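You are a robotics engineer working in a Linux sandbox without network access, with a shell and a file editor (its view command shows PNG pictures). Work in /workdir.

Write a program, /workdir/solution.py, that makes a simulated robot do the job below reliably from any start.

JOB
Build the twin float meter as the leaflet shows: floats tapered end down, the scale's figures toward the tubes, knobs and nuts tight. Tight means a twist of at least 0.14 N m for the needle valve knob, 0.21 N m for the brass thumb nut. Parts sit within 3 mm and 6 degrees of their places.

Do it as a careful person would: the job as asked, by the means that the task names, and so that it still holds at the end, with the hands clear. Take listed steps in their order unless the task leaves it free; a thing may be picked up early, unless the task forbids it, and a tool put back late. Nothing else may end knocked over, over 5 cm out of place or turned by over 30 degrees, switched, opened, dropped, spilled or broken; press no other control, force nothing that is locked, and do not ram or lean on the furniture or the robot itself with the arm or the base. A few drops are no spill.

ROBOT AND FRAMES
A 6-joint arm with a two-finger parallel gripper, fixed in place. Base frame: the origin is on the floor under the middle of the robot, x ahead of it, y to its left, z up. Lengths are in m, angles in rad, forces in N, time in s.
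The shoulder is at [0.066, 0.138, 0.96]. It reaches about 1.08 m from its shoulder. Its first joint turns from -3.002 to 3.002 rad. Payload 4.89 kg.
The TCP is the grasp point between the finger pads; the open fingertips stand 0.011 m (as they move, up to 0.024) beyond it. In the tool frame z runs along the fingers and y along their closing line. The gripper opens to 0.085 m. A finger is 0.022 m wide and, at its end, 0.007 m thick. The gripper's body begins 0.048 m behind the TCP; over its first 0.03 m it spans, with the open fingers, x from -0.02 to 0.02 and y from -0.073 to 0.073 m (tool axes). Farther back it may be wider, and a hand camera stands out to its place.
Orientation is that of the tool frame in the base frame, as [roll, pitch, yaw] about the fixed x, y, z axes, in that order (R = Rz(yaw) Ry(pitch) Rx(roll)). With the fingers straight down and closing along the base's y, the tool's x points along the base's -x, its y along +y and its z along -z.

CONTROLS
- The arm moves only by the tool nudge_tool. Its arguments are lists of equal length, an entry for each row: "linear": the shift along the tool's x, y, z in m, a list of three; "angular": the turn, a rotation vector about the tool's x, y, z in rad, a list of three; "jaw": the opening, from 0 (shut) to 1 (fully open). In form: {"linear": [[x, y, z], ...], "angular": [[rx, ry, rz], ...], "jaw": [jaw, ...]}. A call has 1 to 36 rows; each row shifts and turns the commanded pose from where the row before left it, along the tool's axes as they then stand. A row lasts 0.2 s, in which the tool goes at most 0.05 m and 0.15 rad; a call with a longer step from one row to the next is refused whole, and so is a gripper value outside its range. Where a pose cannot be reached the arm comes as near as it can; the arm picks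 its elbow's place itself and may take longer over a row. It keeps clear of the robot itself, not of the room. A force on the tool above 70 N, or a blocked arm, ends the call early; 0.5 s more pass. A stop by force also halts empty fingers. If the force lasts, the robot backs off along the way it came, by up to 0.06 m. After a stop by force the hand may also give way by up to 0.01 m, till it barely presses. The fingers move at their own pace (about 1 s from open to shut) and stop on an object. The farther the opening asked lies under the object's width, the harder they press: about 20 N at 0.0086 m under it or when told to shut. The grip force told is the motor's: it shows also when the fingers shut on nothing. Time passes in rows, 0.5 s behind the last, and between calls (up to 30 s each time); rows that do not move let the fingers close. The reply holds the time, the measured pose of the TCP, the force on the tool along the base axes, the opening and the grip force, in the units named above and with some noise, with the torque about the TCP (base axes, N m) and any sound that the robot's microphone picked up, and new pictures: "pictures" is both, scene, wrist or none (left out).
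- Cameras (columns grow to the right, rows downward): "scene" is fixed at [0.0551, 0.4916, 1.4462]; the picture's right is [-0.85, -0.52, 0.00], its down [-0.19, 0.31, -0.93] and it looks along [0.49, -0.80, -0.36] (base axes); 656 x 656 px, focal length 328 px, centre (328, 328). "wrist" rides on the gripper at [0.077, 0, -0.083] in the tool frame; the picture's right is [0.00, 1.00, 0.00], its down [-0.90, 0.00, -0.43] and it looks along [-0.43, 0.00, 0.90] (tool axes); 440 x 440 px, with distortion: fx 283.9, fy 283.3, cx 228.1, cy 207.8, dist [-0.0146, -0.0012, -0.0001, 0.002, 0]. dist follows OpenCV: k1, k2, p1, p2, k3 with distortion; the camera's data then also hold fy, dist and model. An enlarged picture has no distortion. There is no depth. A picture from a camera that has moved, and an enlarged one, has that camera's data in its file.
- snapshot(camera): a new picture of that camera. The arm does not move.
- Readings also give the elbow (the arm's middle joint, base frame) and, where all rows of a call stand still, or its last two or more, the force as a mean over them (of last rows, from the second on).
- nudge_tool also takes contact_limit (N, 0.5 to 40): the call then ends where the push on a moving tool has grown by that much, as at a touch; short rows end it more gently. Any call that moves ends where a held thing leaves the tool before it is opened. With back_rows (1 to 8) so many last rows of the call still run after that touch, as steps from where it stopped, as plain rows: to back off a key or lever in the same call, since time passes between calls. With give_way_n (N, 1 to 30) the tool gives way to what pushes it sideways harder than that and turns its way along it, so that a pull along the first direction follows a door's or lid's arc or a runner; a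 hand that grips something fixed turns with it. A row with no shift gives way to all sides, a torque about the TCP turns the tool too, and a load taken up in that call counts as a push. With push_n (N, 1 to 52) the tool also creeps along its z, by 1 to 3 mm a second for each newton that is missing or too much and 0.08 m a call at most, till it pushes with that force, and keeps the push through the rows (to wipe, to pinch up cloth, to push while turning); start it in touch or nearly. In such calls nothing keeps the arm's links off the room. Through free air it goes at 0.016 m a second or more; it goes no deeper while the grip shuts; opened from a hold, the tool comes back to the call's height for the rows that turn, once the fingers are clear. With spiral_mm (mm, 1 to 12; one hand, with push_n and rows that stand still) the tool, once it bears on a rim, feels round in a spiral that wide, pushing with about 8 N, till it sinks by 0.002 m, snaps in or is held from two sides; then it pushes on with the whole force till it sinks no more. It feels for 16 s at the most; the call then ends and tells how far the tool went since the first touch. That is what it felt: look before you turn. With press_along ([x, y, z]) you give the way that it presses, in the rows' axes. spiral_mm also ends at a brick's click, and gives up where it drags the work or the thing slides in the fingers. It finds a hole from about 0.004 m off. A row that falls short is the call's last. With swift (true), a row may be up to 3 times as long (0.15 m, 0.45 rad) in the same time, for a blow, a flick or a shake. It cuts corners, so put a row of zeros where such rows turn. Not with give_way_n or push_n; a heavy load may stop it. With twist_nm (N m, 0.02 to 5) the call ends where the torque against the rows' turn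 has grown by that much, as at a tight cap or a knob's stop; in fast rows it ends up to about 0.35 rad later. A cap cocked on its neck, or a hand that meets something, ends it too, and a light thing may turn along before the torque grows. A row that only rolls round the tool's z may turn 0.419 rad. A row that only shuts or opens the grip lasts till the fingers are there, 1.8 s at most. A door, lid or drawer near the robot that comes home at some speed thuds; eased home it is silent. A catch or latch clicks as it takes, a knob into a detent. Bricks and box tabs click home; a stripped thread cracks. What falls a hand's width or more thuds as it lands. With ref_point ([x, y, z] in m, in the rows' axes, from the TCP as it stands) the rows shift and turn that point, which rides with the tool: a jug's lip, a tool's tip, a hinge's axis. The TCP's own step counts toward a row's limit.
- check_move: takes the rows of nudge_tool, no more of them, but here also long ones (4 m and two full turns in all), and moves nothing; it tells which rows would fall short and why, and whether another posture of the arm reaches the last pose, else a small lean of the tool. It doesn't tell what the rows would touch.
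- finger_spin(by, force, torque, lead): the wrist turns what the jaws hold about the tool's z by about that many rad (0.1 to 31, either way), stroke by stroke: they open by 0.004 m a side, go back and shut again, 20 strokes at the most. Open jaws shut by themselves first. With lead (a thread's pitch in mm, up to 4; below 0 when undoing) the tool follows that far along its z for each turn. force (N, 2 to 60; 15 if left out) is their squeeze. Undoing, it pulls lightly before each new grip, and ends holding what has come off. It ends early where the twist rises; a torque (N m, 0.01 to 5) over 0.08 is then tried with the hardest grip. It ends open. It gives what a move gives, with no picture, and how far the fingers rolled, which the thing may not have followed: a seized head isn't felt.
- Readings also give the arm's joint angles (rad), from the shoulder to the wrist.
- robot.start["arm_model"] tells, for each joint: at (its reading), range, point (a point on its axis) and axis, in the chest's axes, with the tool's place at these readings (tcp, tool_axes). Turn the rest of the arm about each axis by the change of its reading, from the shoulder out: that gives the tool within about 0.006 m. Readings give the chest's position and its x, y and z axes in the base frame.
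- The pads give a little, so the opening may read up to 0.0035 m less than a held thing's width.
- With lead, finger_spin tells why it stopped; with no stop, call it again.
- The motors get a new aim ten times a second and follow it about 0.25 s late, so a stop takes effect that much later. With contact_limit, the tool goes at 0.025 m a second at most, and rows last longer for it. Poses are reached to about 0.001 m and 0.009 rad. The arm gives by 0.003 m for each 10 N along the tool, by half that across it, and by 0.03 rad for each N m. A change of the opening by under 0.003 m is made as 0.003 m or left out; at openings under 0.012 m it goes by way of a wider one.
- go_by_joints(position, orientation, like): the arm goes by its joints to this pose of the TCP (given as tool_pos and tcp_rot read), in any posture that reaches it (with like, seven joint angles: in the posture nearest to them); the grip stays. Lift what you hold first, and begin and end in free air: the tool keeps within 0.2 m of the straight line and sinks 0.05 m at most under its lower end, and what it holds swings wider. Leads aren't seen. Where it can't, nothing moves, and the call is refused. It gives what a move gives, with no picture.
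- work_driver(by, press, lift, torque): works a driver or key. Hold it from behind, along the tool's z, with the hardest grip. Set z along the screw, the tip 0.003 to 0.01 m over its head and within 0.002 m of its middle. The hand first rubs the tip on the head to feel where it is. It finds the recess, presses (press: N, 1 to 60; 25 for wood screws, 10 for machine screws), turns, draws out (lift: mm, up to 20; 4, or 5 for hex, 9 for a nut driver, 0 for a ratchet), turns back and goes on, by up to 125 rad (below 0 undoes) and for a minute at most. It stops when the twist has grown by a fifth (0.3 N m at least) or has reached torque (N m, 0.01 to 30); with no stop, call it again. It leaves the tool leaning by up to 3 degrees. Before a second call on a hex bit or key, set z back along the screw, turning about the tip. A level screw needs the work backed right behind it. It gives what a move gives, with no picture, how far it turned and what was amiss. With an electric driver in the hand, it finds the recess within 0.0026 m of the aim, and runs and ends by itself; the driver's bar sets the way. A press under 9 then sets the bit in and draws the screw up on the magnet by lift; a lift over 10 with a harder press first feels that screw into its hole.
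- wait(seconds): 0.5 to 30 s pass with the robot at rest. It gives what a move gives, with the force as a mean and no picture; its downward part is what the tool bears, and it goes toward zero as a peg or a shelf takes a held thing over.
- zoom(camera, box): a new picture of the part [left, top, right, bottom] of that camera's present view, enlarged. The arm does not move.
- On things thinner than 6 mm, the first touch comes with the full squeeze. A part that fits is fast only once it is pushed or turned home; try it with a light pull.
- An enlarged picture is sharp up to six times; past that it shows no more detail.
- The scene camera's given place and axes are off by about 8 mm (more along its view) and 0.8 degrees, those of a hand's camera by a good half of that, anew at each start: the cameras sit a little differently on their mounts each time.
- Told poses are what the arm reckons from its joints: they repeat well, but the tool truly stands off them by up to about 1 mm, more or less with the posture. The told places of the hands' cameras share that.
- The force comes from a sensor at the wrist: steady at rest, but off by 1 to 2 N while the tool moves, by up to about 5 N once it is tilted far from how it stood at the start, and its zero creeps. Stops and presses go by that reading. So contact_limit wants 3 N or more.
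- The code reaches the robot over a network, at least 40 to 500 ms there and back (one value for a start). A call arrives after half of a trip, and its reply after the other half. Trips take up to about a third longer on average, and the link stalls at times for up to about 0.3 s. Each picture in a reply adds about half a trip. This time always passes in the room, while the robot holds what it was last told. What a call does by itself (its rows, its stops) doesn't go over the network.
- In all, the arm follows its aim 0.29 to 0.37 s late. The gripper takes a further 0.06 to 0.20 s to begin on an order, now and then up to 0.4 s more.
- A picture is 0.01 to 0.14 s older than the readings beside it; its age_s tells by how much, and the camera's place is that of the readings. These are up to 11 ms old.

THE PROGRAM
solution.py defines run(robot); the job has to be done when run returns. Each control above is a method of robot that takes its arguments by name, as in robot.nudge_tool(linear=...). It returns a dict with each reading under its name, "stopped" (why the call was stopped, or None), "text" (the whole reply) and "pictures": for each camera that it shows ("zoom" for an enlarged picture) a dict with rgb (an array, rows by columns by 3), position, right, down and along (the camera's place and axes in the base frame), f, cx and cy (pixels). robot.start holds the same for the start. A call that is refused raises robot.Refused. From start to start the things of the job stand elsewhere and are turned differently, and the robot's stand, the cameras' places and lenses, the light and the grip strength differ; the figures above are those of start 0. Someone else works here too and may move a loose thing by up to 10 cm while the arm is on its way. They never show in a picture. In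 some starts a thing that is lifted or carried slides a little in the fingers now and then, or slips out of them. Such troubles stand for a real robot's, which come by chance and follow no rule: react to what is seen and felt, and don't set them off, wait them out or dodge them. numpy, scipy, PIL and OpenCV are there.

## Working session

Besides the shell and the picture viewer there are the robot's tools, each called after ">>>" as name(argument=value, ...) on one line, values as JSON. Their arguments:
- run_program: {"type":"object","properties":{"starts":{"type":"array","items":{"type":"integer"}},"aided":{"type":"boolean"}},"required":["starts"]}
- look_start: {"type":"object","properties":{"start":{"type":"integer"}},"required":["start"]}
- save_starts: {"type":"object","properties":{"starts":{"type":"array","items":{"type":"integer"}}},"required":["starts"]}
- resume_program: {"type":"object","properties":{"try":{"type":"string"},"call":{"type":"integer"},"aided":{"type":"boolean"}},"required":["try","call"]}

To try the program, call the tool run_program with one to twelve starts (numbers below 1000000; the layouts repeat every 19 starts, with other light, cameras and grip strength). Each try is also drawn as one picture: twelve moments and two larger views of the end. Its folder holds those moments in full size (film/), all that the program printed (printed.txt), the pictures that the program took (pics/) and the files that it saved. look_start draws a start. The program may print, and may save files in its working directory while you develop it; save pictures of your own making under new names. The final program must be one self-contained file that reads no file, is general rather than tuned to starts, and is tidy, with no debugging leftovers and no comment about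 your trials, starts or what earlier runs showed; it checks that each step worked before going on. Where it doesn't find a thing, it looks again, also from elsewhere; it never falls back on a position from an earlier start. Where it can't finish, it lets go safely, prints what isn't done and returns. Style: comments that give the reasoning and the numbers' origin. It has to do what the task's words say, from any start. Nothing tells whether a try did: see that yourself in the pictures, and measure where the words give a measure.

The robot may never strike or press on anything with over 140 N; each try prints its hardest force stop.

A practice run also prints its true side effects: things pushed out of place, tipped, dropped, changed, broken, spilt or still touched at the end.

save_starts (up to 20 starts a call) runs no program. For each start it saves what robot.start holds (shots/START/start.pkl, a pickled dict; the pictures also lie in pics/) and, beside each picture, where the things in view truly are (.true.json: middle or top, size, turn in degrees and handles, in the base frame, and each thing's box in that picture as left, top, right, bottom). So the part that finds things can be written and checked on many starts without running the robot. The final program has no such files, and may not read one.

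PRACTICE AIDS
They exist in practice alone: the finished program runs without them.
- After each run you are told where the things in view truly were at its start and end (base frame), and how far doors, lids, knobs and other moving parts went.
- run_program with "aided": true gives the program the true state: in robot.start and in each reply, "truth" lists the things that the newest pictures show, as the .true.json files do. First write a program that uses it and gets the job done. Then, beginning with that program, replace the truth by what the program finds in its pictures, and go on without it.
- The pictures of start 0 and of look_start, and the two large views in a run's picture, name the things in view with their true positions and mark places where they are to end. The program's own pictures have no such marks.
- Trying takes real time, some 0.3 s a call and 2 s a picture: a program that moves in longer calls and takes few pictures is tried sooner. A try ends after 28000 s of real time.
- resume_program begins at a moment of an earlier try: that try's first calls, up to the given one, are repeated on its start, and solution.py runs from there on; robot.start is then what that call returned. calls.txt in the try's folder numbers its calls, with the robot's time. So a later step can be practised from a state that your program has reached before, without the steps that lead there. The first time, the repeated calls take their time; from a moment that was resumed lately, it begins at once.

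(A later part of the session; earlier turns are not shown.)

```bash
cd /workdir; ls -la . dev runs | head -100; wc -l dev/*.py
```

```text
.:
total 92
drwxr-xr-x  8 agent agent  4096 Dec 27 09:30 .
drwxr-xr-x 22 root  root   4096 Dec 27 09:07 ..
drwxr-xr-x  2 agent agent  4096 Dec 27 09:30 data
drwxr-xr-x  2 agent agent  4096 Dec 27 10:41 dev
drwxr-xr-x  2 agent agent  4096 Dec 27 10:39 pics
drwxr-xr-x 35 agent agent  4096 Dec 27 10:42 runs
drwxr-xr-x 21 agent agent  4096 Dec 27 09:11 shots
-rw-r--r--  1 agent agent 56982 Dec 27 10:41 solution.py
drwxr-xr-x  3 agent agent  4096 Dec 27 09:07 start0

dev:
total 164
drwxr-xr-x 2 agent agent 4096 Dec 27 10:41 .
drwxr-xr-x 8 agent agent 4096 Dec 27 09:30 ..
-rw-r--r-- 1 agent agent 2425 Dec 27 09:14 base0.py
-rw-r--r-- 1 agent agent  304 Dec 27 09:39 build.py
-rw-r--r-- 1 agent agent 5369 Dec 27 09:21 collect.py
-rw-r--r-- 1 agent agent 1040 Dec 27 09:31 data.py
-rw-r--r-- 1 agent agent 4055 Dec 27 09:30 fitbase.py
-rw-r--r-- 1 agent agent 3497 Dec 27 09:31 fitparts.py
-rw-r--r-- 1 agent agent  168 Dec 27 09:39 lib.py
-rw-r--r-- 1 agent agent  407 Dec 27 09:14 mont.py
-rw-r--r-- 1 agent agent 9566 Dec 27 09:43 p1_geom.py
-rw-r--r-- 1 agent agent 4423 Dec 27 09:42 p2_models.py
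-rw-r--r-- 1 agent agent 9002 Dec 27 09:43 p3_vision.py
-rw-r--r-- 1 agent agent 8835 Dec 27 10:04 p4_arm.py
-rw-r--r-- 1 agent agent 5379 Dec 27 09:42 p5_world.py
-rw-r--r-- 1 agent agent 4794 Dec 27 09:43 p6_eyes.py
-rw-r--r-- 1 agent agent 7258 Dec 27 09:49 p7_grips.py
-rw-r--r-- 1 agent agent 1296 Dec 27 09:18 t1.py
-rw-r--r-- 1 agent agent  405 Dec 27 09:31 t2.py
-rw-r--r-- 1 agent agent 1466 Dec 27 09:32 t3.py
-rw-r--r-- 1 agent agent 2478 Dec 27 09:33 t4.py
-rw-r--r-- 1 agent agent  338 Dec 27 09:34 t5.py
-rw-r--r-- 1 agent agent  797 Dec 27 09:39 t6.py
-rw-r--r-- 1 agent agent 1015 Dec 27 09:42 t7.py
-rw-r--r-- 1 agent agent  698 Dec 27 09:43 t8.py
-rw-r--r-- 1 agent agent 1097 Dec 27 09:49 t9.py
-rw-r--r-- 1 agent agent 3658 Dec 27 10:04 x1.py
-rw-r--r-- 1 agent agent 1591 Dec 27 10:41 x2.py
-rw-r--r-- 1 agent agent 6130 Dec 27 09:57 x_common.py

runs:
total 140
drwxr-xr-x 35 agent agent 4096 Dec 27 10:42 .
drwxr-xr-x  8 agent agent 4096 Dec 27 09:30 ..
drwxr-xr-x  3 agent agent 4096 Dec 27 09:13 002_start2
drwxr-xr-x  4 agent agent 4096 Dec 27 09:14 003_start1
drwxr-xr-x  4 agent agent 4096 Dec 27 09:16 004_start1
drwxr-xr-x  4 agent agent 4096 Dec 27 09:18 005_start5
drwxr-xr-x  4 agent agent 4096 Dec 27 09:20 006_start2
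drwxr-xr-x  4 agent agent 4096 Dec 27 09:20 006_start3
drwxr-xr-x  4 agent agent 4096 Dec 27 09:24 007_start0
drwxr-xr-x  4 agent agent 4096 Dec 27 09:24 007_start1
drwxr-xr-x  4 agent agent 4096 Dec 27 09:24 007_start2
drwxr-xr-x  4 agent agent 4096 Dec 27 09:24 007_start3
drwxr-xr-x  4 agent agent 4096 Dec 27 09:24 007_start4
drwxr-xr-x  4 agent agent 4096 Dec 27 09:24 007_start5
drwxr-xr-x  4 agent agent 4096 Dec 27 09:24 007_start6
drwxr-xr-x  4 agent agent 4096 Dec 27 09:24 007_start7
drwxr-xr-x  4 agent agent 4096 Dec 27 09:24 007_start8
drwxr-xr-x  4 agent agent 4096 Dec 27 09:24 007_start9
drwxr-xr-x  4 agent agent 4096 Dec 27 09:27 008_start10
drwxr-xr-x  4 agent agent 4096 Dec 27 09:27 008_start11
drwxr-xr-x  4 agent agent 4096 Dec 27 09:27 008_start12
drwxr-xr-x  4 agent agent 4096 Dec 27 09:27 008_start13
drwxr-xr-x  4 agent agent 4096 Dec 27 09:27 008_start14
drwxr-xr-x  4 agent agent 4096 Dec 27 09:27 008_start15
drwxr-xr-x  4 agent agent 4096 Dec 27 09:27 008_start16
drwxr-xr-x  4 agent agent 4096 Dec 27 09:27 008_start17
drwxr-xr-x  4 agent agent 4096 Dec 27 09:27 008_start18
drwxr-xr-x  4 agent agent 4096 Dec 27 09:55 009_start16
drwxr-xr-x  4 agent agent 4096 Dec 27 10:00 010_start13
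drwxr-xr-x  4 agent agent 4096 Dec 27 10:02 010_start16
drwxr-xr-x  4 agent agent 4096 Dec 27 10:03 010_start18
drwxr-xr-x  4 agent agent 4096 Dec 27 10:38 011_start13
drwxr-xr-x  4 agent agent 4096 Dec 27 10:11 011_start16
drwxr-xr-x  4 agent agent 4096 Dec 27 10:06 011_start18
drwxr-xr-x  4 agent agent 4096 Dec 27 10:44 012_start16
   48 dev/base0.py
    6 dev/build.py
  107 dev/collect.py
   18 dev/data.py
   59 dev/fitbase.py
   49 dev/fitparts.py
    3 dev/lib.py
    9 dev/mont.py
  249 dev/p1_geom.py
   85 dev/p2_models.py
  180 dev/p3_vision.py
  164 dev/p4_arm.py
  120 dev/p5_world.py
   90 dev/p6_eyes.py
  146 dev/p7_grips.py
   22 dev/t1.py
    8 dev/t2.py
   22 dev/t3.py
   33 dev/t4.py
    8 dev/t5.py
   12 dev/t6.py
   17 dev/t7.py
   11 dev/t8.py
   13 dev/t9.py
   54 dev/x1.py
   31 dev/x2.py
   87 dev/x_common.py
 1651 total
```

```bash
cd /workdir; cat dev/p1_geom.py dev/p2_models.py
```

```text
import functools
import itertools

import cv2
import numpy as np
from scipy.optimize import least_squares
from scipy.spatial.transform import Rotation

MM = 0.001
EX, EY, EZ = np.eye(3)


# ------------------------------------------------------------------ geometry

def unit(v):
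    v = np.asarray(v, float)
    return v / np.maximum(np.linalg.norm(v, axis=-1, keepdims=True), 1e-12)


def turn(vector):
    """The rotation matrix of a rotation vector."""
    return cv2.Rodrigues(np.asarray(vector, float))[0]


def turn_vector(R):
    return Rotation.from_matrix(R).as_rotvec()


def swing(a, b):
    """The rotation vector of the shortest turn that takes direction a to b."""
    axis = np.cross(a, b)
    if np.linalg.norm(axis) < 1e-9:
        axis = np.cross(a, EX if abs(a[0]) < 0.9 else EY)
    return unit(axis) * angle(a, b)


def angle(a, b):
    return float(np.arctan2(np.linalg.norm(np.cross(a, b)), np.dot(a, b)))


def heading(azimuth):
    return np.array([np.cos(azimuth), np.sin(azimuth), 0.0])


def wrap(a):
    return (a + np.pi) % (2 * np.pi) - np.pi


class Pose:
    """A rigid placement: pose(points) takes points from its own frame to the outer one."""

    def __init__(self, p=(0, 0, 0), R=None):
        self.p = np.array(p, float)
        self.R = np.eye(3) if R is None else np.array(R, float)

    def __call__(self, points):
        return np.asarray(points, float) @ self.R.T + self.p

    def __matmul__(self, other):
        return Pose(self(other.p), self.R @ other.R)

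    def local(self, points):
        return (np.asarray(points, float) - self.p) @ self.R

    def inverse(self):
        return Pose(-self.p @ self.R, self.R.T)

    def shifted(self, by):
        return Pose(self.p + by, self.R)

    def turned(self, vector, about):
        R = turn(vector)
        return Pose(about + R @ (self.p - about), R @ self.R)

    @property
    def axis(self):
        return self.R[:, 2]

    @property
    def yaw(self):
        return float(np.arctan2(self.R[1, 0], self.R[0, 0]))


def level_pose(p, yaw=0.0):
    return Pose(p, turn(yaw * EZ))


# -------------------------------------------------------------------- shapes
# A shape tells the signed distance of points to its surface (for clearances and for what hides
# what) and its contour as seen from an eye (for fitting it to pictures). Sizes are given in mm.

STEP_EDGE, DARK_LINE = 0, 1


class Contour:
    """Points on visible edges, with the edges' directions and their kind."""

    def __init__(self, points, tangents, kinds=STEP_EDGE):
        self.points = np.asarray(points, float).reshape(-1, 3)
        self.tangents = np.broadcast_to(tangents, self.points.shape)
        self.kinds = np.broadcast_to(kinds, len(self.points))

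    def __getitem__(self, keep):
        return Contour(self.points[keep], self.tangents[keep], self.kinds[keep])

    def placed(self, pose):
        return Contour(pose(self.points), self.tangents @ pose.R.T, self.kinds)

    @staticmethod
    def join(pieces):
        return Contour(*(np.concatenate([getattr(c, name) for c in pieces])
                         for name in ("points", "tangents", "kinds")))


def segment(a, b, count):
    a, b = np.array(a, float), np.array(b, float)
    return Contour((a + np.outer((np.arange(count) + 0.5) / count, b - a)) * MM, unit(b - a))


def circle(x, y, z, radius, count=36, kind=STEP_EDGE):
    t = (np.arange(count) + 0.5) * 2 * np.pi / count
    c, s, o = np.cos(t), np.sin(t), np.zeros(count)
    return Contour((np.c_[c, s, o] * radius + [x, y, z]) * MM, np.c_[-s, c, o], kind)


def rectangle(x, y, z, half_x, half_y, counts, corner=2.0):
    """A level rectangle's sides, without its rounded corners."""
    sides = []
    for s in (-1, 1):
        sides.append(segment((x - half_x + corner, y + s * half_y, z),
                             (x + half_x - corner, y + s * half_y, z), counts[0]))
        sides.append(segment((x + s * half_x, y - half_y + corner, z),
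                             (x + s * half_x, y + half_y - corner, z), counts[1]))
    return Contour.join(sides)


def flanks(eye, x, y, low, high, count):
    """The two outline edges of an upright cone frustum; low and high are (radius, height)."""
    towards = np.arctan2(eye[1] / MM - y, eye[0] / MM - x)
    reach = max(np.hypot(eye[0] / MM - x, eye[1] / MM - y), 1e-6)
    slope = (high[0] - low[0]) / (high[1] - low[1])
    spread = np.arccos(np.clip((low[0] + slope * (eye[2] / MM - low[1])) / reach, -1, 1))
    return Contour.join([segment(heading(a) * low[0] + [x, y, low[1]],
                                 heading(a) * high[0] + [x, y, high[1]], count)
                         for a in (towards - spread, towards + spread)])


class Box:
    def __init__(self, xs, ys, zs):
        self.low, self.high = np.array([xs, ys, zs], float).T * MM

    def distance(self, points):
        out = np.maximum(self.low - points, points - self.high)
        return np.linalg.norm(np.maximum(out, 0), axis=-1) + np.minimum(out.max(-1), 0)


def box_corners(solid):
    """The corners of the box round a solid or a shape."""
    return np.array(list(itertools.product(*zip(solid.low, solid.high))))


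class Post:
    """An upright solid cylinder."""

    def __init__(self, x, y, radius, zs):
        self.middle, self.radius = np.array([x, y]) * MM, radius * MM
        self.low = np.array([x - radius, y - radius, zs[0]]) * MM
        self.high = np.array([x + radius, y + radius, zs[1]]) * MM

    def distance(self, points):
        side = np.hypot(points[..., 0] - self.middle[0], points[..., 1] - self.middle[1]) - self.radius
        end = np.maximum(self.low[2] - points[..., 2], points[..., 2] - self.high[2])
        return np.hypot(np.maximum(side, 0), np.maximum(end, 0)) + np.minimum(np.maximum(side, end), 0)


def blocked(points, eye, solid, pose=None, skin=0.15 * MM):
    """Which of the points are hidden from the eye by the solid, which stands at the pose."""
    if pose is not None:
        points, eye = pose.local(points), pose.local(eye)
    ray = eye - points
    length = np.linalg.norm(ray, axis=1)
    ray = ray / length[:, None]
    with np.errstate(divide="ignore", invalid="ignore"):
        a, b = (solid.low - MM - points) / ray, (solid.high + MM - points) / ray
    enter = np.maximum(np.nanmax(np.minimum(a, b), 1), 0.4 * MM)
    leave = np.minimum(np.nanmin(np.maximum(a, b), 1), length)
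    hidden = np.zeros(len(points), bool)
    near = np.flatnonzero(enter < leave)
    if len(near):
        # The steps are closest where the ray sets out, since a point's own body hides it there.
        t = enter[near, None] + (leave - enter)[near, None] * np.linspace(0, 1, 22) ** 1.5
        hidden[near] = (solid.distance(points[near, None] + t[..., None] * ray[near, None]) < -skin).any(1)
    return hidden


class Shape:
    """A thing made of simple solids, with the edges by which it is recognised."""

    def __init__(self, solids, edges, posts=(), clear=False):
        self.solids, self.fixed_edges, self.posts = solids, edges, posts
        self.opaque = [] if clear else solids
        self.low = np.min([s.low for s in solids], 0)
        self.high = np.max([s.high for s in solids], 0)
        self.middle = (self.low + self.high) / 2
        self.size = float(np.linalg.norm(self.high - self.low))

    def all_edges(self, eye):
        return Contour.join(self.fixed_edges + [flanks(eye, *post) for post in self.posts])

    def contour(self, eye):
        edges = self.all_edges(eye)
        hidden = np.zeros(len(edges.points), bool)
        for solid in self.opaque:
            hidden |= blocked(edges.points, eye, solid)
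        return edges[~hidden]


class Lathe:
    """A solid of revolution about z; its profile lists (radius, height) round the material."""
    CELL, MARGIN = 0.1, 3.0

    def __init__(self, profile):
        profile = np.array(profile, float)
        radius, height = profile.max(0)
        self.low = np.array([-radius, -radius, 0]) * MM
        self.high = np.array([radius, radius, height]) * MM
        # The distances are tabled over a section through the whole body, then halved at the axis.
        columns, rows = int((radius + self.MARGIN) / self.CELL), int((height + 2 * self.MARGIN) / self.CELL)
        section = np.zeros((rows, 2 * columns + 1), np.uint8)
        for side in (-1, 1):
            outline = np.c_[columns + side * profile[:, 0] / self.CELL, (profile[:, 1] + self.MARGIN) / self.CELL]
            cv2.fillPoly(section, [np.round(outline).astype(np.int32)], 1)
        outside, inside = (cv2.distanceTransform(m, cv2.DIST_L2, 5) for m in (1 - section, section))
        self.table = ((outside - np.maximum(inside - 1, 0)) * self.CELL * MM)[:, columns:]

    def distance(self, points):
        r = np.hypot(points[..., 0], points[..., 1]) / (self.CELL * MM)
        z = (points[..., 2] / MM + self.MARGIN) / self.CELL
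        column, row = np.minimum(r, self.table.shape[1] - 1), np.clip(z, 0, self.table.shape[0] - 1)
        beyond = np.hypot(r - column, z - row) * self.CELL * MM
        return self.table[np.rint(row).astype(int), np.rint(column).astype(int)] + beyond


def turned_shape(profile, marks=()):
    """A turned part. Its profile starts on the axis and runs out, up and back in."""
    edges = [circle(0, 0, z, r, int(14 + 2 * r)) for r, z in profile if r > 0]
    posts = [(0, 0, low, high, int(np.clip((high[1] - low[1]) / 1.5, 1, 16)))
             for low, high in zip(profile, profile[1:]) if high[1] - low[1] > 1.4]
    return Shape([Lathe(profile)], edges + list(marks), posts)


# ------------------------------------------------------- the things of the job
# All sizes are in mm, measured by fitting these models to enlarged pictures. Each thing's frame
# has its origin under its middle and z up, as it stands in the finished meter.

BENCH_HEIGHT = 0.74

BLOCK_TOP, PORT_TOP, ROD_TOP = 40, 49, 184
TUBE_LINE, ROD_X, SOCKET_X, PORT_X, PORT_Y = 8, 54, 22, 34, -45
FRONT_SLOT, BACK_SLOT = -18, 34

# The base's x runs to the right and its y to the back, as seen from the knobs' side.
BASE = Shape(
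    [Box((-90, 90), (-68, 68), (0, 14)), Box((-66, 66), (-60, 44), (0, BLOCK_TOP)),
     Box((-88, 88), (-18, -2), (14, 36))]
    + [Post(s * ROD_X, TUBE_LINE, 4, (BLOCK_TOP, ROD_TOP)) for s in (-1, 1)]
    + [Post(s * PORT_X, PORT_Y, 8, (BLOCK_TOP, PORT_TOP)) for s in (-1, 1)],
    [rectangle(0, -8, BLOCK_TOP + 0.2, 66, 52, (24, 20), 4),
     circle(-SOCKET_X, TUBE_LINE, BLOCK_TOP + 0.2, 17, 32), circle(SOCKET_X, TUBE_LINE, BLOCK_TOP + 0.2, 14, 28)]
    + [rectangle(0, y, BLOCK_TOP + 0.2, 40.3, 2.3, (16, 2), 1) for y in (FRONT_SLOT, BACK_SLOT)]
    + [circle(s * PORT_X, PORT_Y, PORT_TOP + 0.3, r, n) for s in (-1, 1) for r, n in ((7.9, 20), (4.3, 14))]
    + [circle(s * ROD_X, TUBE_LINE, ROD_TOP, 3, 10) for s in (-1, 1)],
    [(s * ROD_X, TUBE_LINE, (4, BLOCK_TOP + 3), (4, 160), 10) for s in (-1, 1)])


def bush_shape(r):
    return turned_shape([(0, 0), (r - 1.2, 0), (r, 1.2), (r, 18), (r - 1.9, 18), (r - 3.1, 16.8), (r - 3.1, 8), (0, 8)],
                        [circle(0, 0, 8, 1.4, 8)])


def stop_shape(r):
    return turned_shape([(0, 0), (r - 6.3, 0), (r - 4.8, 1.5), (r - 4.8, 8), (r - 1, 8), (r, 9), (r, 19),
                         (r - 1, 20), (0, 20)])


def float_shape(r, foot):
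    return turned_shape([(0, 0), (foot, 0), (r, 6), (r, 19), (r, 22.5), (r - 0.4, 23), (0, 23)])


KNOB_SHAPE = turned_shape([(0, 0), (1, 0), (3, 3.6), (3, 8.5), (5.8, 8.5), (5.8, 16.5), (12, 16.5), (13, 17.4),
                           (13, 28.7), (11.9, 30), (0, 30)])
NUT_SHAPE = turned_shape([(4.3, 0), (8, 0), (8, 5), (13.2, 5), (14, 5.8), (14, 14), (13.2, 15), (4.3, 15)])


def tube_shape(r):
    """Clear glass: it hides nothing of itself and is known by its five dark rings."""
    rings = [circle(0, 0, z, r, 36, DARK_LINE) for z in (20, 35, 50, 65, 80)]
    return Shape([Lathe([(r - 3, 0), (r, 0), (r, 100), (r - 3, 100)])], rings + [circle(0, 0, 100, r, 24)], clear=True)


def plate_shape(marks, flank_top):
    """A plate 80 x 4 x 104 with its face toward -y; marks are edges on that face as (x, z, x, z)."""
    edges = [rectangle(0, 0, 104, 40, 2, (20, 2), 0.7)]
    edges += [segment((s * 40, y, flank_top), (s * 40, y, 103), 10) for s in (-1, 1) for y in (-2, 2)]
    edges += [segment((a, -2, b), (c, -2, d), int(2 + np.hypot(c - a, d - b) / 5)) for a, b, c, d in marks]
    return Shape([Box((-40, 40), (-2, 2), (0, 104))], edges)


SCALE_SHAPE = plate_shape([(s * 17, 94.5, s * 38, 94.5) for s in (-1, 1)]
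                          + [(s * 15.7, 95, s * 15.7, 102) for s in (-1, 1)], 20)
GUARD_SHAPE = plate_shape([(-39, 94, 39, 94)], 20)
HEAD_SHAPE = Shape([Box((-66, 66), (-17, 17), (0, 16))],
                   [rectangle(0, 0, z, 66, 17, (24, 8), 5) for z in (0, 16)]
                   + [circle(s * ROD_X, 0, 16, 4.7, 20) for s in (-1, 1)])

TRAY_FLOOR, TRAY_RIM = 4, 12


def tray_shape(holders, edges):
    rims = [Box((-125, 125), sorted((s * 126, s * 130)), (0, TRAY_RIM)) for s in (-1, 1)]
    rims += [Box(sorted((s * 121, s * 125)), (-130, 130), (0, TRAY_RIM)) for s in (-1, 1)]
    return Shape([Box((-125, 125), (-130, 130), (0, TRAY_FLOOR))] + rims + holders,
                 [rectangle(0, 0, TRAY_RIM, 124.3 - w, 129.3 - w, (30, 30), 5) for w in (0, 3)] + edges)


TUBE_HOLDERS = ((-60.5, 84, 16.5), (39.5, 84, 13.5))
KNOB_HOLDERS = ((-88, -87), (-28, -87))
SCALE_HOLDER, GUARD_HOLDER = 103.5, 47.5
TUBE_TRAY = tray_shape([Post(x, y, r, (0, 16)) for x, y, r in TUBE_HOLDERS],
                       [circle(x, y, 16, r - w, 16) for x, y, r in TUBE_HOLDERS for w in (0, 3)])
FRAME_TRAY = tray_shape([Box((-46, 46), (y - 6, y + 6), (0, 20)) for y in (SCALE_HOLDER, GUARD_HOLDER)]
                        + [Post(x, y, 7, (0, 12)) for x, y in KNOB_HOLDERS],
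                        [rectangle(0, y, 20, 46, 6, (10, 2)) for y in (SCALE_HOLDER, GUARD_HOLDER)]
                        + [circle(x, y, 12, r, 10) for x, y in KNOB_HOLDERS for r in (3.5, 7)])
```

```bash
cd /workdir; cat dev/p3_vision.py dev/p4_arm.py dev/p5_world.py
```

```text
# ------------------------------------------------------------------ pictures

class View:
    """A picture without distortion, and where its camera stood.

    The camera's frame has x to the picture's right, y down and z along the view. `mount` holds
    how the camera truly sits against its told place; it is shared by all views of one camera.
    """

    def __init__(self, picture, mount):
        self.rgb, self.mount = picture["rgb"], mount
        self.f, self.centre = picture["f"], np.array([picture["cx"], picture["cy"]]) - 0.5
        u, _, vt = np.linalg.svd(np.c_[picture["right"], picture["down"], picture["along"]])
        self.told = Pose(picture["position"], u @ vt)
        self.side = self.rgb.shape[0]
        # A root evens out the contrast between dark and bright parts of the picture.
        self.tone = cv2.GaussianBlur((self.rgb.astype(np.float32) / 255 + 0.03) ** 0.7, (0, 0), 0.8)
        self.hand_depth = np.full(self.rgb.shape[:2], np.inf, np.float32)

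    def note_hand(self, balls):
        """Marks how far off the hand is wherever it is in the picture."""
        depth, pixels = self.camera.local(balls[:, :3])[:, 2], self.project(balls[:, :3])
        radii = (1.7 * MM + 2.5 * balls[:, 3]) * self.f / np.maximum(depth, 0.01)
        inside = (depth > 0.03) & (np.abs(pixels - self.side / 2).max(1) < self.side / 2 + radii)
        for k in sorted(np.flatnonzero(inside), key=lambda k: -depth[k]):
            cv2.circle(self.hand_depth, np.rint(pixels[k]).astype(int).tolist(), int(radii[k]) + 1, float(depth[k]), -1)

    @property
    def camera(self):
        return self.told @ self.mount.error

    def project(self, points):
        q = self.camera.local(points)
        return self.centre + self.f * q[..., :2] / np.maximum(q[..., 2:], 0.005)

    def scale(self, point):
        """Pixels per metre at a point."""
        return self.f / max(self.camera.local(point)[2], 0.005)

    def rays(self, pixels):
        flat = (np.asarray(pixels, float) - self.centre) / self.f
        return unit(np.concatenate([flat, np.ones_like(flat[..., :1])], -1)) @ self.camera.R.T

    def on_plane(self, pixels, height):
        eye, rays = self.camera.p, self.rays(pixels)
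        return eye + rays * (height - eye[2]) / np.minimum(rays[..., 2:], -0.02)

    def shows(self, points, border=2):
        """Which points fall inside the picture and aren't behind the gripper."""
        pixels = self.project(points)
        inside = ((pixels > border) & (pixels < self.side - 1 - border)).all(-1)
        at = np.clip(np.rint(pixels), 0, self.side - 1).astype(int)
        depth = self.camera.local(points)[..., 2]
        return inside & (depth > 0.01) & (depth < self.hand_depth[at[..., 1], at[..., 0]])

    def sample(self, image, pixels):
        pixels = np.asarray(pixels, np.float32)
        return cv2.remap(image, pixels[..., 0], pixels[..., 1], cv2.INTER_LINEAR, borderMode=cv2.BORDER_REPLICATE)


class Mount:
    def __init__(self):
        self.error = Pose()


def seen_contour(view, shape, pose, others=()):
    """The shape's contour in the outer frame, less what the other (shape, pose) pairs hide."""
    eye = view.camera.p
    contour = shape.contour(pose.local(eye)).placed(pose)
    contour = contour[view.shows(contour.points)]
    for other, place in others:
        for solid in other.opaque:
            contour = contour[~blocked(contour.points, eye, solid, place, skin=-0.5 * MM)]
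    return contour


class Match:
    """For each point of a contour, the picture's edge that lies across it within reach (m)."""
    FAINT = 0.006  # tone per pixel: about twice what grain gives

    def __init__(self, view, contour, reach):
        self.view, self.points = view, contour.points
        pixels = view.project(contour.points)
        along = unit(view.project(contour.points + 1e-4 * contour.tangents) - pixels)
        self.normals = np.c_[-along[:, 1], along[:, 0]]
        self.scale = view.scale(contour.points.mean(0))
        span = max(reach * self.scale, 2.0)
        steps = np.arange(-int(span) - 3, int(span) + 4)
        across = pixels[:, None] + steps[:, None] * self.normals[:, None]
        tone = sum(view.sample(view.tone, across + s * along[:, None]) for s in (-2, 0, 2)) / 3
        step = np.linalg.norm(tone[:, 3:-1] - tone[:, 1:-3], axis=2) / 2
        grey = tone.mean(2)
        line = (np.minimum(grey[:, :-4], grey[:, 4:]) - grey[:, 2:-2]) / 1.5
        response = np.where((contour.kinds == DARK_LINE)[:, None], line, step)
        left, middle, right = response[:, :-2], response[:, 1:-1], response[:, 2:]
        offsets = steps[3:-3]
        peak = (middle >= left) & (middle > right) & (middle > self.FAINT)
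        merit = peak * np.maximum(middle, 0) ** 0.5 * np.exp(-(offsets / span) ** 2)
        rows, best = np.arange(len(pixels)), merit.argmax(1)
        a, b, c = left[rows, best], middle[rows, best], right[rows, best]
        found = merit[rows, best] > 0
        self.offsets = found * (offsets[best] + np.clip(0.5 * (a - c) / np.minimum(a - 2 * b + c, -1e-9), -1, 1))
        self.strength = found * np.clip(b / (4 * self.FAINT), 0, 1)
        self.targets = pixels + self.offsets[:, None] * self.normals

    def weights(self, spread):
        """Weights that fade for edges farther off than the spread (m)."""
        return self.strength / (1 + (self.offsets / max(spread * self.scale, 0.6)) ** 2) ** 2

    def slopes(self, about):
        """How each offset (m) shrinks with a shift and a turn of the contour about a point."""
        camera = self.view.camera
        q = camera.local(self.points)
        n = self.normals
        push = np.c_[n, -(n * q[:, :2]).sum(1) / q[:, 2]] @ camera.R.T * (self.view.f / self.scale / q[:, 2:])
        return np.c_[push, np.cross(self.points - about, push)]


def fit(views, shape, pose, reaches, stiffness=(0, 0, 0, 0, 0, 0), others=()):
    """Moves the pose till the shape's contour lies on the pictures' edges.

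    `reaches` (mm) narrow from round to round. `stiffness` ties the shifts and turns along the
    outer axes to the first pose, each worth so many edge points (turns as if on a 10 mm arm).
    Returns the pose and the share of the contour that lies on edges.
    """
    first, support = pose, 0.0
    arm = np.array([1, 1, 1, 0.01, 0.01, 0.01]) ** 2
    for reach in np.asarray(reaches) * MM:
        middle = pose(shape.middle)
        gone = np.r_[middle - first(shape.middle), turn_vector(pose.R @ first.R.T)]
        normal, pull = np.diag((np.add(stiffness, 0.1)) * arm), -np.multiply(stiffness, arm) * gone
        supports = []
        for view in views:
            contour = seen_contour(view, shape, pose, others)
            if len(contour.points) < 6:
                continue
            match = Match(view, contour, reach)
            weights, slopes = match.weights(reach / 2), match.slopes(middle)
            normal += slopes.T @ (slopes * weights[:, None])
            pull += slopes.T @ (weights * match.offsets / match.scale)
            supports.append(match.weights(0.3 * MM))
        if not supports:
            return pose, 0.0
        step = np.linalg.solve(normal, pull)
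        pose = pose.turned(step[3:], middle).shifted(step[:3])
        support = float(np.concatenate(supports).mean())
    return pose, support


class Plan:
    """A square grid over a level plane, on which pictures are redrawn as if seen from above."""

    def __init__(self, middle, half, cell):
        self.cell, self.corner = cell, np.asarray(middle[:2]) - half
        count = int(2 * half / cell)
        self.places = self.corner + cell * np.dstack(np.meshgrid(np.arange(count), np.arange(count)))

    def draw(self, view, image, height, unseen=0.0):
        points = np.dstack([self.places, np.full(self.places.shape[:2], height)])
        drawn = view.sample(image.astype(np.float32), view.project(points))
        drawn[~view.shows(points)] = unseen
        return drawn

    def find(self, drawn, pattern, yaws):
        """Where a pattern fits best, as (likeness, x, y, yaw); it lists rectangles (x0, x1, y0, y1, value)."""
        best = (-np.inf,)
        half = int(np.hypot(*np.abs([r[:4] for r in pattern]).reshape(-1, 2, 2).max((0, 2))) * MM / self.cell) + 1
        around = np.dstack(np.meshgrid(*[np.arange(-half, half + 1)] * 2)) * self.cell / MM
        for yaw in yaws:
            x, y = np.moveaxis(around @ turn(yaw * EZ)[:2, :2], -1, 0)
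            kernel = np.zeros(x.shape, np.float32)
            for x0, x1, y0, y1, value in pattern:
                kernel[(x > x0) & (x < x1) & (y > y0) & (y < y1)] = value
            # The light and the dark part of the pattern count the same.
            kernel /= np.where(kernel > 0, kernel[kernel > 0].sum(), -kernel[kernel < 0].sum())
            _, likeness, _, (column, row) = cv2.minMaxLoc(cv2.filter2D(drawn, -1, kernel, borderType=cv2.BORDER_CONSTANT))
            best = max(best, (likeness, *self.places[row, column], yaw))
        return best


# ------------------------------------------------------------------- the arm

FULL_GAP = 85 * MM


def fingertip(gap):
    """How far the fingertips stand beyond the TCP: the fingers swing on links of 57.5 mm."""
    return float(np.sqrt(57.5 ** 2 - (gap / MM / 2 - 5.5) ** 2) - 33) * MM


def shell(outline, half_width, spacing):
    """Points all over a slab whose (y, z) outline is given; it reaches half_width(z) to each side."""
    outline = np.array(outline, np.float32)
    rim = np.concatenate([np.linspace(a, b, int(np.linalg.norm(b - a) / spacing) + 1, endpoint=False)
                          for a, b in zip(outline, np.roll(outline, -1, 0))])
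    low, high = outline.min(0), outline.max(0)
    face = [(y, z) for y in np.arange(low[0], high[0], spacing) for z in np.arange(low[1], high[1], spacing)
            if cv2.pointPolygonTest(outline, (float(y), float(z)), True) > spacing / 2]
    points = [(s * half_width(z), y, z) for y, z in face for s in (-1, 1)]
    for y, z in rim:
        points += [(x, y, z) for x in np.linspace(-half_width(z), half_width(z), int(2 * half_width(z) / spacing) + 2)]
    return np.array(points)


@functools.lru_cache(None)
def gripper_balls(gap_mm):
    """The hand's surface as small balls (x, y, z, radius) in the tool frame, at an opening.

    The sizes come from the task's figures and from pictures of the hand. Where the balls lie
    far apart, or the sizes are less sure, their radius makes up for it.
    """
    face, tip = gap_mm / 2, fingertip(gap_mm * MM) / MM
    knuckle = np.interp(gap_mm, (0, 40, 85), (63, 69, 72)), np.interp(gap_mm, (0, 40, 85), (-66, -77, -90))
    finger = [
        (shell([(face, tip), (face + 7, tip), (face + 7, tip - 38), (face, tip - 38)], lambda z: 11, 2.5), 0.0),
        (shell([(face + 7, tip - 7), (face + 13, tip - 7), (face + 28, tip - 40), (face + 7, tip - 40)],
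               lambda z: 7.5, 3.5), 0.5),
        (shell([(face, tip - 40), (face + 28, tip - 40), (face + 35, tip - 53), knuckle, (45, -104), (0, -104), (0, -48)],
               lambda z: np.interp(z, (-70, -40, -30), (19.5, 18, 13.5)), 6), 1.5)]
    pieces = [(points * [1, s, 1], radius) for points, radius in finger for s in (-1, 1)]
    pieces.append((np.concatenate([circle(0, 0, z, 35, 28).points / MM for z in range(-180, -90, 10)]), 4.0))
    for near, far, low, high, half in ((66, 96, -119, -88, 20), (35, 66, -119, -92, 14), (-55, -32, -123, -87, 16)):
        block = shell([(near, low), (far, low), (far, high), (near, high)], lambda z, half=half: half, 6)
        pieces.append((block[:, [1, 0, 2]], 2.0))
    return np.concatenate([np.c_[points, np.full(len(points), radius)] for points, radius in pieces]) * MM


class Linkage:
    """The arm's joints: after the first, three parallel axes, then an offset wrist."""
    STRETCH = 0.25  # the least bend of the elbow that is used: a straight arm can't follow a line
    RESERVE = 0.08  # of each joint's range

    def __init__(self, start):
        model = start["arm_model"]
        point, axis = np.array(model["point"]), np.array(model["axis"])
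        self.root = start["chest position"] + point[0]
        self.upper, self.fore = (np.linalg.norm(np.cross(point[b] - point[a], axis[1])) for a, b in ((1, 3), (3, 4)))
        self.side = (point[5] - point[0]) @ axis[1]
        self.offset = abs((point[6] - point[5]) @ axis[5])
        self.hand = (model["tcp"] - point[5]) @ axis[6]
        self.low, self.high = np.delete(model["range"], 2, 0).T + [[self.RESERVE], [-self.RESERVE]]
        self.low[2] = self.STRETCH

    def wrist(self, position, z):
        """The wrist's middle, the first joint's angle, the parallel axes and the wrist's offset."""
        middle = position - self.hand * z
        out = middle - self.root
        azimuth = np.arctan2(out[1], out[0]) - np.arcsin(min(self.side / np.hypot(*out[:2]), 1))
        across = heading(azimuth + np.pi / 2)
        return middle, azimuth, across, unit(np.cross(z, across))

    def roll(self, pose):
        ahead = self.wrist(pose.p, pose.axis)[3]
        return float(np.arctan2(ahead @ pose.R[:, 1], -ahead @ pose.R[:, 0]))

    def rolled(self, position, z, roll):
        x = turn(z * roll) @ -self.wrist(position, z)[3]
        return Pose(position, np.c_[x, np.cross(z, x), z])

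    def solve(self, pose):
        """The joint angles for a pose and balls round the forearm and wrist, or None out of reach."""
        middle, azimuth, across, ahead = self.wrist(pose.p, pose.axis)
        corner, forward = middle - self.offset * ahead, heading(azimuth)
        far, high = (corner - self.root) @ forward, corner[2] - self.root[2]
        bend = (far ** 2 + high ** 2 - self.upper ** 2 - self.fore ** 2) / (2 * self.upper * self.fore)
        elbow = np.arccos(np.clip(bend, -1, 1))
        shoulder = np.arctan2(far, high) - np.arctan2(self.fore * np.sin(elbow), self.upper + self.fore * np.cos(elbow))
        angles = np.array([azimuth, shoulder, elbow, shoulder + elbow + np.arctan2(ahead[2], ahead @ forward),
                           angle(pose.axis, across), self.roll(pose)])
        if (angles < self.low).any() or (angles > self.high).any():
            return None
        joint = self.root + self.upper * (np.sin(shoulder) * forward + np.cos(shoulder) * EZ)
        chain = [joint, corner - self.side * across, corner, middle - 0.02 * pose.axis, middle + 0.06 * pose.axis]
        centres = np.concatenate([np.linspace(a, b, 6) for a, b in zip(chain, chain[1:])])
        return angles, np.c_[centres, np.full(len(centres), 0.052)]

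    def way(self, a, b, stride, swerve):
        """Poses after a up to b, on a straight line; the last joint keeps within its range."""
        tilt, rolls = swing(a.axis, b.axis), (self.roll(a), self.roll(b))
        count = int(max(np.linalg.norm(b.p - a.p) / stride,
                        (np.linalg.norm(tilt) + abs(rolls[1] - rolls[0])) / swerve)) + 1
        return [self.rolled(a.p + t * (b.p - a.p), turn(t * tilt) @ a.axis, rolls[0] + t * (rolls[1] - rolls[0]))
                for t in np.arange(1, count + 1) / count]


class Arm:
    """Moves the tool from its measured pose, and keeps the latest readings."""
    ROWS = 36

    def __init__(self, robot):
        self.robot, self.linkage = robot, Linkage(robot.start)
        self.note(robot.start)
        self.jaw = float(np.clip(self.gap / FULL_GAP, 0, 1))

    def note(self, reply):
        self.reply = reply
        self.pose = Pose(reply["tool_pos"], Rotation.from_euler("xyz", reply["tcp_rot"]).as_matrix())
        self.force, self.torque = np.array(reply["wrist_force"]), np.array(reply["ft_torque"])
        self.gap, self.stopped = reply["finger_gap"], reply["stopped"]
        return reply

    def follow(self, poses, rest=2, **options):
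        """Runs through the poses, a row each, then stands for some rows. False if it was stopped."""
        rows = []
        for a, b in zip([self.pose] + poses, poses):
            shift, spin = b.p - a.p, turn_vector(a.R.T @ b.R)
            # A row takes 0.05 m and 0.15 rad at most.
            count = int(max(np.linalg.norm(shift) / 0.049, np.linalg.norm(spin) / 0.149)) + 1
            rows += [((shift / count @ a.R @ turn(spin * k / count)).tolist(), (spin / count).tolist())
                     for k in range(count)]
        rows += [([0, 0, 0], [0, 0, 0])] * rest
        for first in range(0, len(rows), self.ROWS):
            linear, angular = zip(*rows[first:first + self.ROWS])
            self.note(self.robot.nudge_tool(linear=list(linear), angular=list(angular),
                                            jaw=[self.jaw] * len(linear), **options))
            if self.stopped:
                return False
        return True

    def line(self, goal, stride=0.02, **options):
        """A straight, short move, at a stride (m) a row."""
        start, spin = self.pose, turn_vector(goal.R @ self.pose.R.T)
        count = int(max(np.linalg.norm(goal.p - start.p) / stride, np.linalg.norm(spin) / 0.1)) + 1
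        return self.follow([Pose(start.p + t * (goal.p - start.p), turn(t * spin) @ start.R)
                            for t in np.arange(1, count + 1) / count], **options)

    def shift(self, by, stride=0.02, **options):
        return self.line(self.pose.shifted(by), stride, **options)

    def settle(self, goal):
        """Goes exactly to a pose close by, from above.

        The arm ignores steps under about 1 mm, but ends a step of 3 mm within 0.2 mm.
        """
        for _ in range(3):
            if np.linalg.norm(goal.p - self.pose.p) < 0.25 * MM and np.abs(goal.R - self.pose.R).max() < 0.003:
                return
            self.follow([goal.shifted(3 * MM * EZ)] * 2 + [goal])

    def set_gap(self, gap):
        self.jaw = float(np.clip(gap / FULL_GAP, 0, 1))
        self.follow([], rest=2)


# ------------------------------------------------------- what stands where

class Trouble(Exception):
    """A step didn't work; the message says what was seen or felt."""


class Thing:
    def __init__(self, name, shape, pose=None):
        self.name, self.shape, self.pose = name, shape, pose

    @property
    def middle(self):
        return self.pose(self.shape.middle)

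    def balls(self):
        """Balls that cover the thing, in its own frame."""
        size = self.shape.high - self.shape.low
        counts = np.ceil(size / (8 * MM)).astype(int)
        cells = (np.indices(counts).reshape(3, -1).T + 0.5) / counts
        return np.c_[self.shape.low + cells * size, np.full(len(cells), 4 * MM)]


def placed(balls, pose):
    return np.c_[pose(balls[:, :3]), balls[:, 3]]


class Obstacles:
    """The solids of some things, as they stand now, and the bench's top."""
    FAR = 25 * MM

    def __init__(self, things, bench_height):
        self.bench_height = bench_height
        self.solids = [(solid, thing.pose) for thing in things for solid in thing.shape.solids]
        corners = np.array([pose(box_corners(solid)) for solid, pose in self.solids]).reshape(-1, 8, 3)
        self.low, self.high = corners.min(1) - self.FAR, corners.max(1) + self.FAR

    def gaps(self, balls):
        """The least gap of a set of balls (or of each of several sets) to each solid nearby."""
        x, y, z, radius = np.moveaxis(balls, -1, 0)
        gaps = [(z - radius).min(-1) - self.bench_height]
        low, high = np.array([[c.min(), c.max()] for c in (x, y, z)]).T
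        for k in np.flatnonzero(((self.low < high) & (self.high > low)).all(1)):
            (x0, y0, _), (x1, y1, z1) = self.low[k], self.high[k]
            near = (z < z1) & (x > x0) & (x < x1) & (y > y0) & (y < y1)
            if near.any():
                solid, pose = self.solids[k]
                gap = np.full(near.shape, self.FAR)
                gap[near] = solid.distance(pose.local(balls[near][:, :3])) - radius[near]
                gaps.append(gap.min(-1))
        return np.array(gaps)

    def clearance(self, balls):
        return self.gaps(balls).min(0)

    def crowding(self, balls):
        """A cost for passing near things: about 1 for each at 1 mm, and no way at all under that."""
        gaps = self.gaps(balls)
        return np.where(gaps.min(0) < 0.8 * MM, np.inf, np.exp((MM - np.maximum(gaps, 0)) / (3 * MM)).sum(0))


class World:
    """All that is known of the bench, and the arm that moves over it."""

    def __init__(self, robot):
        self.robot, self.arm = robot, Arm(robot)
        self.bench_height = BENCH_HEIGHT
        self.things = []
        self.held, self.in_hand = None, None

    def standing(self, *but):
        return [t for t in self.things if t.pose is not None and t is not self.held and t not in but]

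    def obstacles(self, *but):
        return Obstacles(self.standing(*but), self.bench_height)

    def moving_balls(self):
        balls = gripper_balls(round(self.arm.gap / MM))
        return balls if self.held is None else np.r_[balls, placed(self.held.balls(), self.in_hand)]

    def clearance(self, pose, balls, obstacles):
        """Of the hand and the arm at a pose of the tool; below zero also where it is out of reach."""
        posture = self.arm.linkage.solve(pose)
        return -1.0 if posture is None else obstacles.clearance(np.r_[placed(balls, pose), posture[1]])

    def raised(self, pose, height):
        """The pose taken up to a height, and drawn toward the robot as far as the reach asks."""
        pose = pose.shifted(max(height - pose.p[2], 0) * EZ)
        inward = unit((self.arm.linkage.root - pose.p) * [1, 1, 0])
        for _ in range(20):
            if self.arm.linkage.solve(pose) is not None:
                break
            pose = self.arm.linkage.rolled(pose.p + 0.015 * inward, pose.axis, self.arm.linkage.roll(pose))
        return pose

    def route(self, goal):
        """Corner poses of the lowest clear way to the goal: up, across and down again.

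        Nothing on the bench overhangs, so straight up and down are clear wherever their ends are.
        """
        start, way = self.arm.pose, self.arm.linkage.way
        balls, obstacles = self.moving_balls(), self.obstacles()
        for height in np.arange(min(start.p[2], goal.p[2]), max(start.p[2], goal.p[2]) + 0.3, 0.025):
            up, over = self.raised(start, height), self.raised(goal, height)
            legs = [(up, over, 15 * MM)]
            legs += [(a, b, 0.0) for a, b in ((start, up), (goal, over)) if np.linalg.norm((b.p - a.p)[:2]) > MM]
            if all(self.clearance(pose, balls, obstacles) > room
                   for a, b, room in legs for pose in [b] + way(a, b, 0.02, 0.12) + ([a] if room else [])):
                return [start, up, over, goal]
        raise Trouble("no clear way for the arm")

    def travel(self, goal):
        corners, poses = self.route(goal), []
        for a, b in zip(corners, corners[1:]):
            if np.linalg.norm(b.p - a.p) > 0.1 * MM or not np.allclose(a.R, b.R, atol=1e-3):
                # The arm follows late and cuts corners, so it stands a row at each.
                poses += self.arm.linkage.way(a, b, 0.04, 0.14) + [b]
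        if not self.arm.follow(poses):
            raise Trouble(f"the arm was stopped on its way: {self.arm.stopped}")
```

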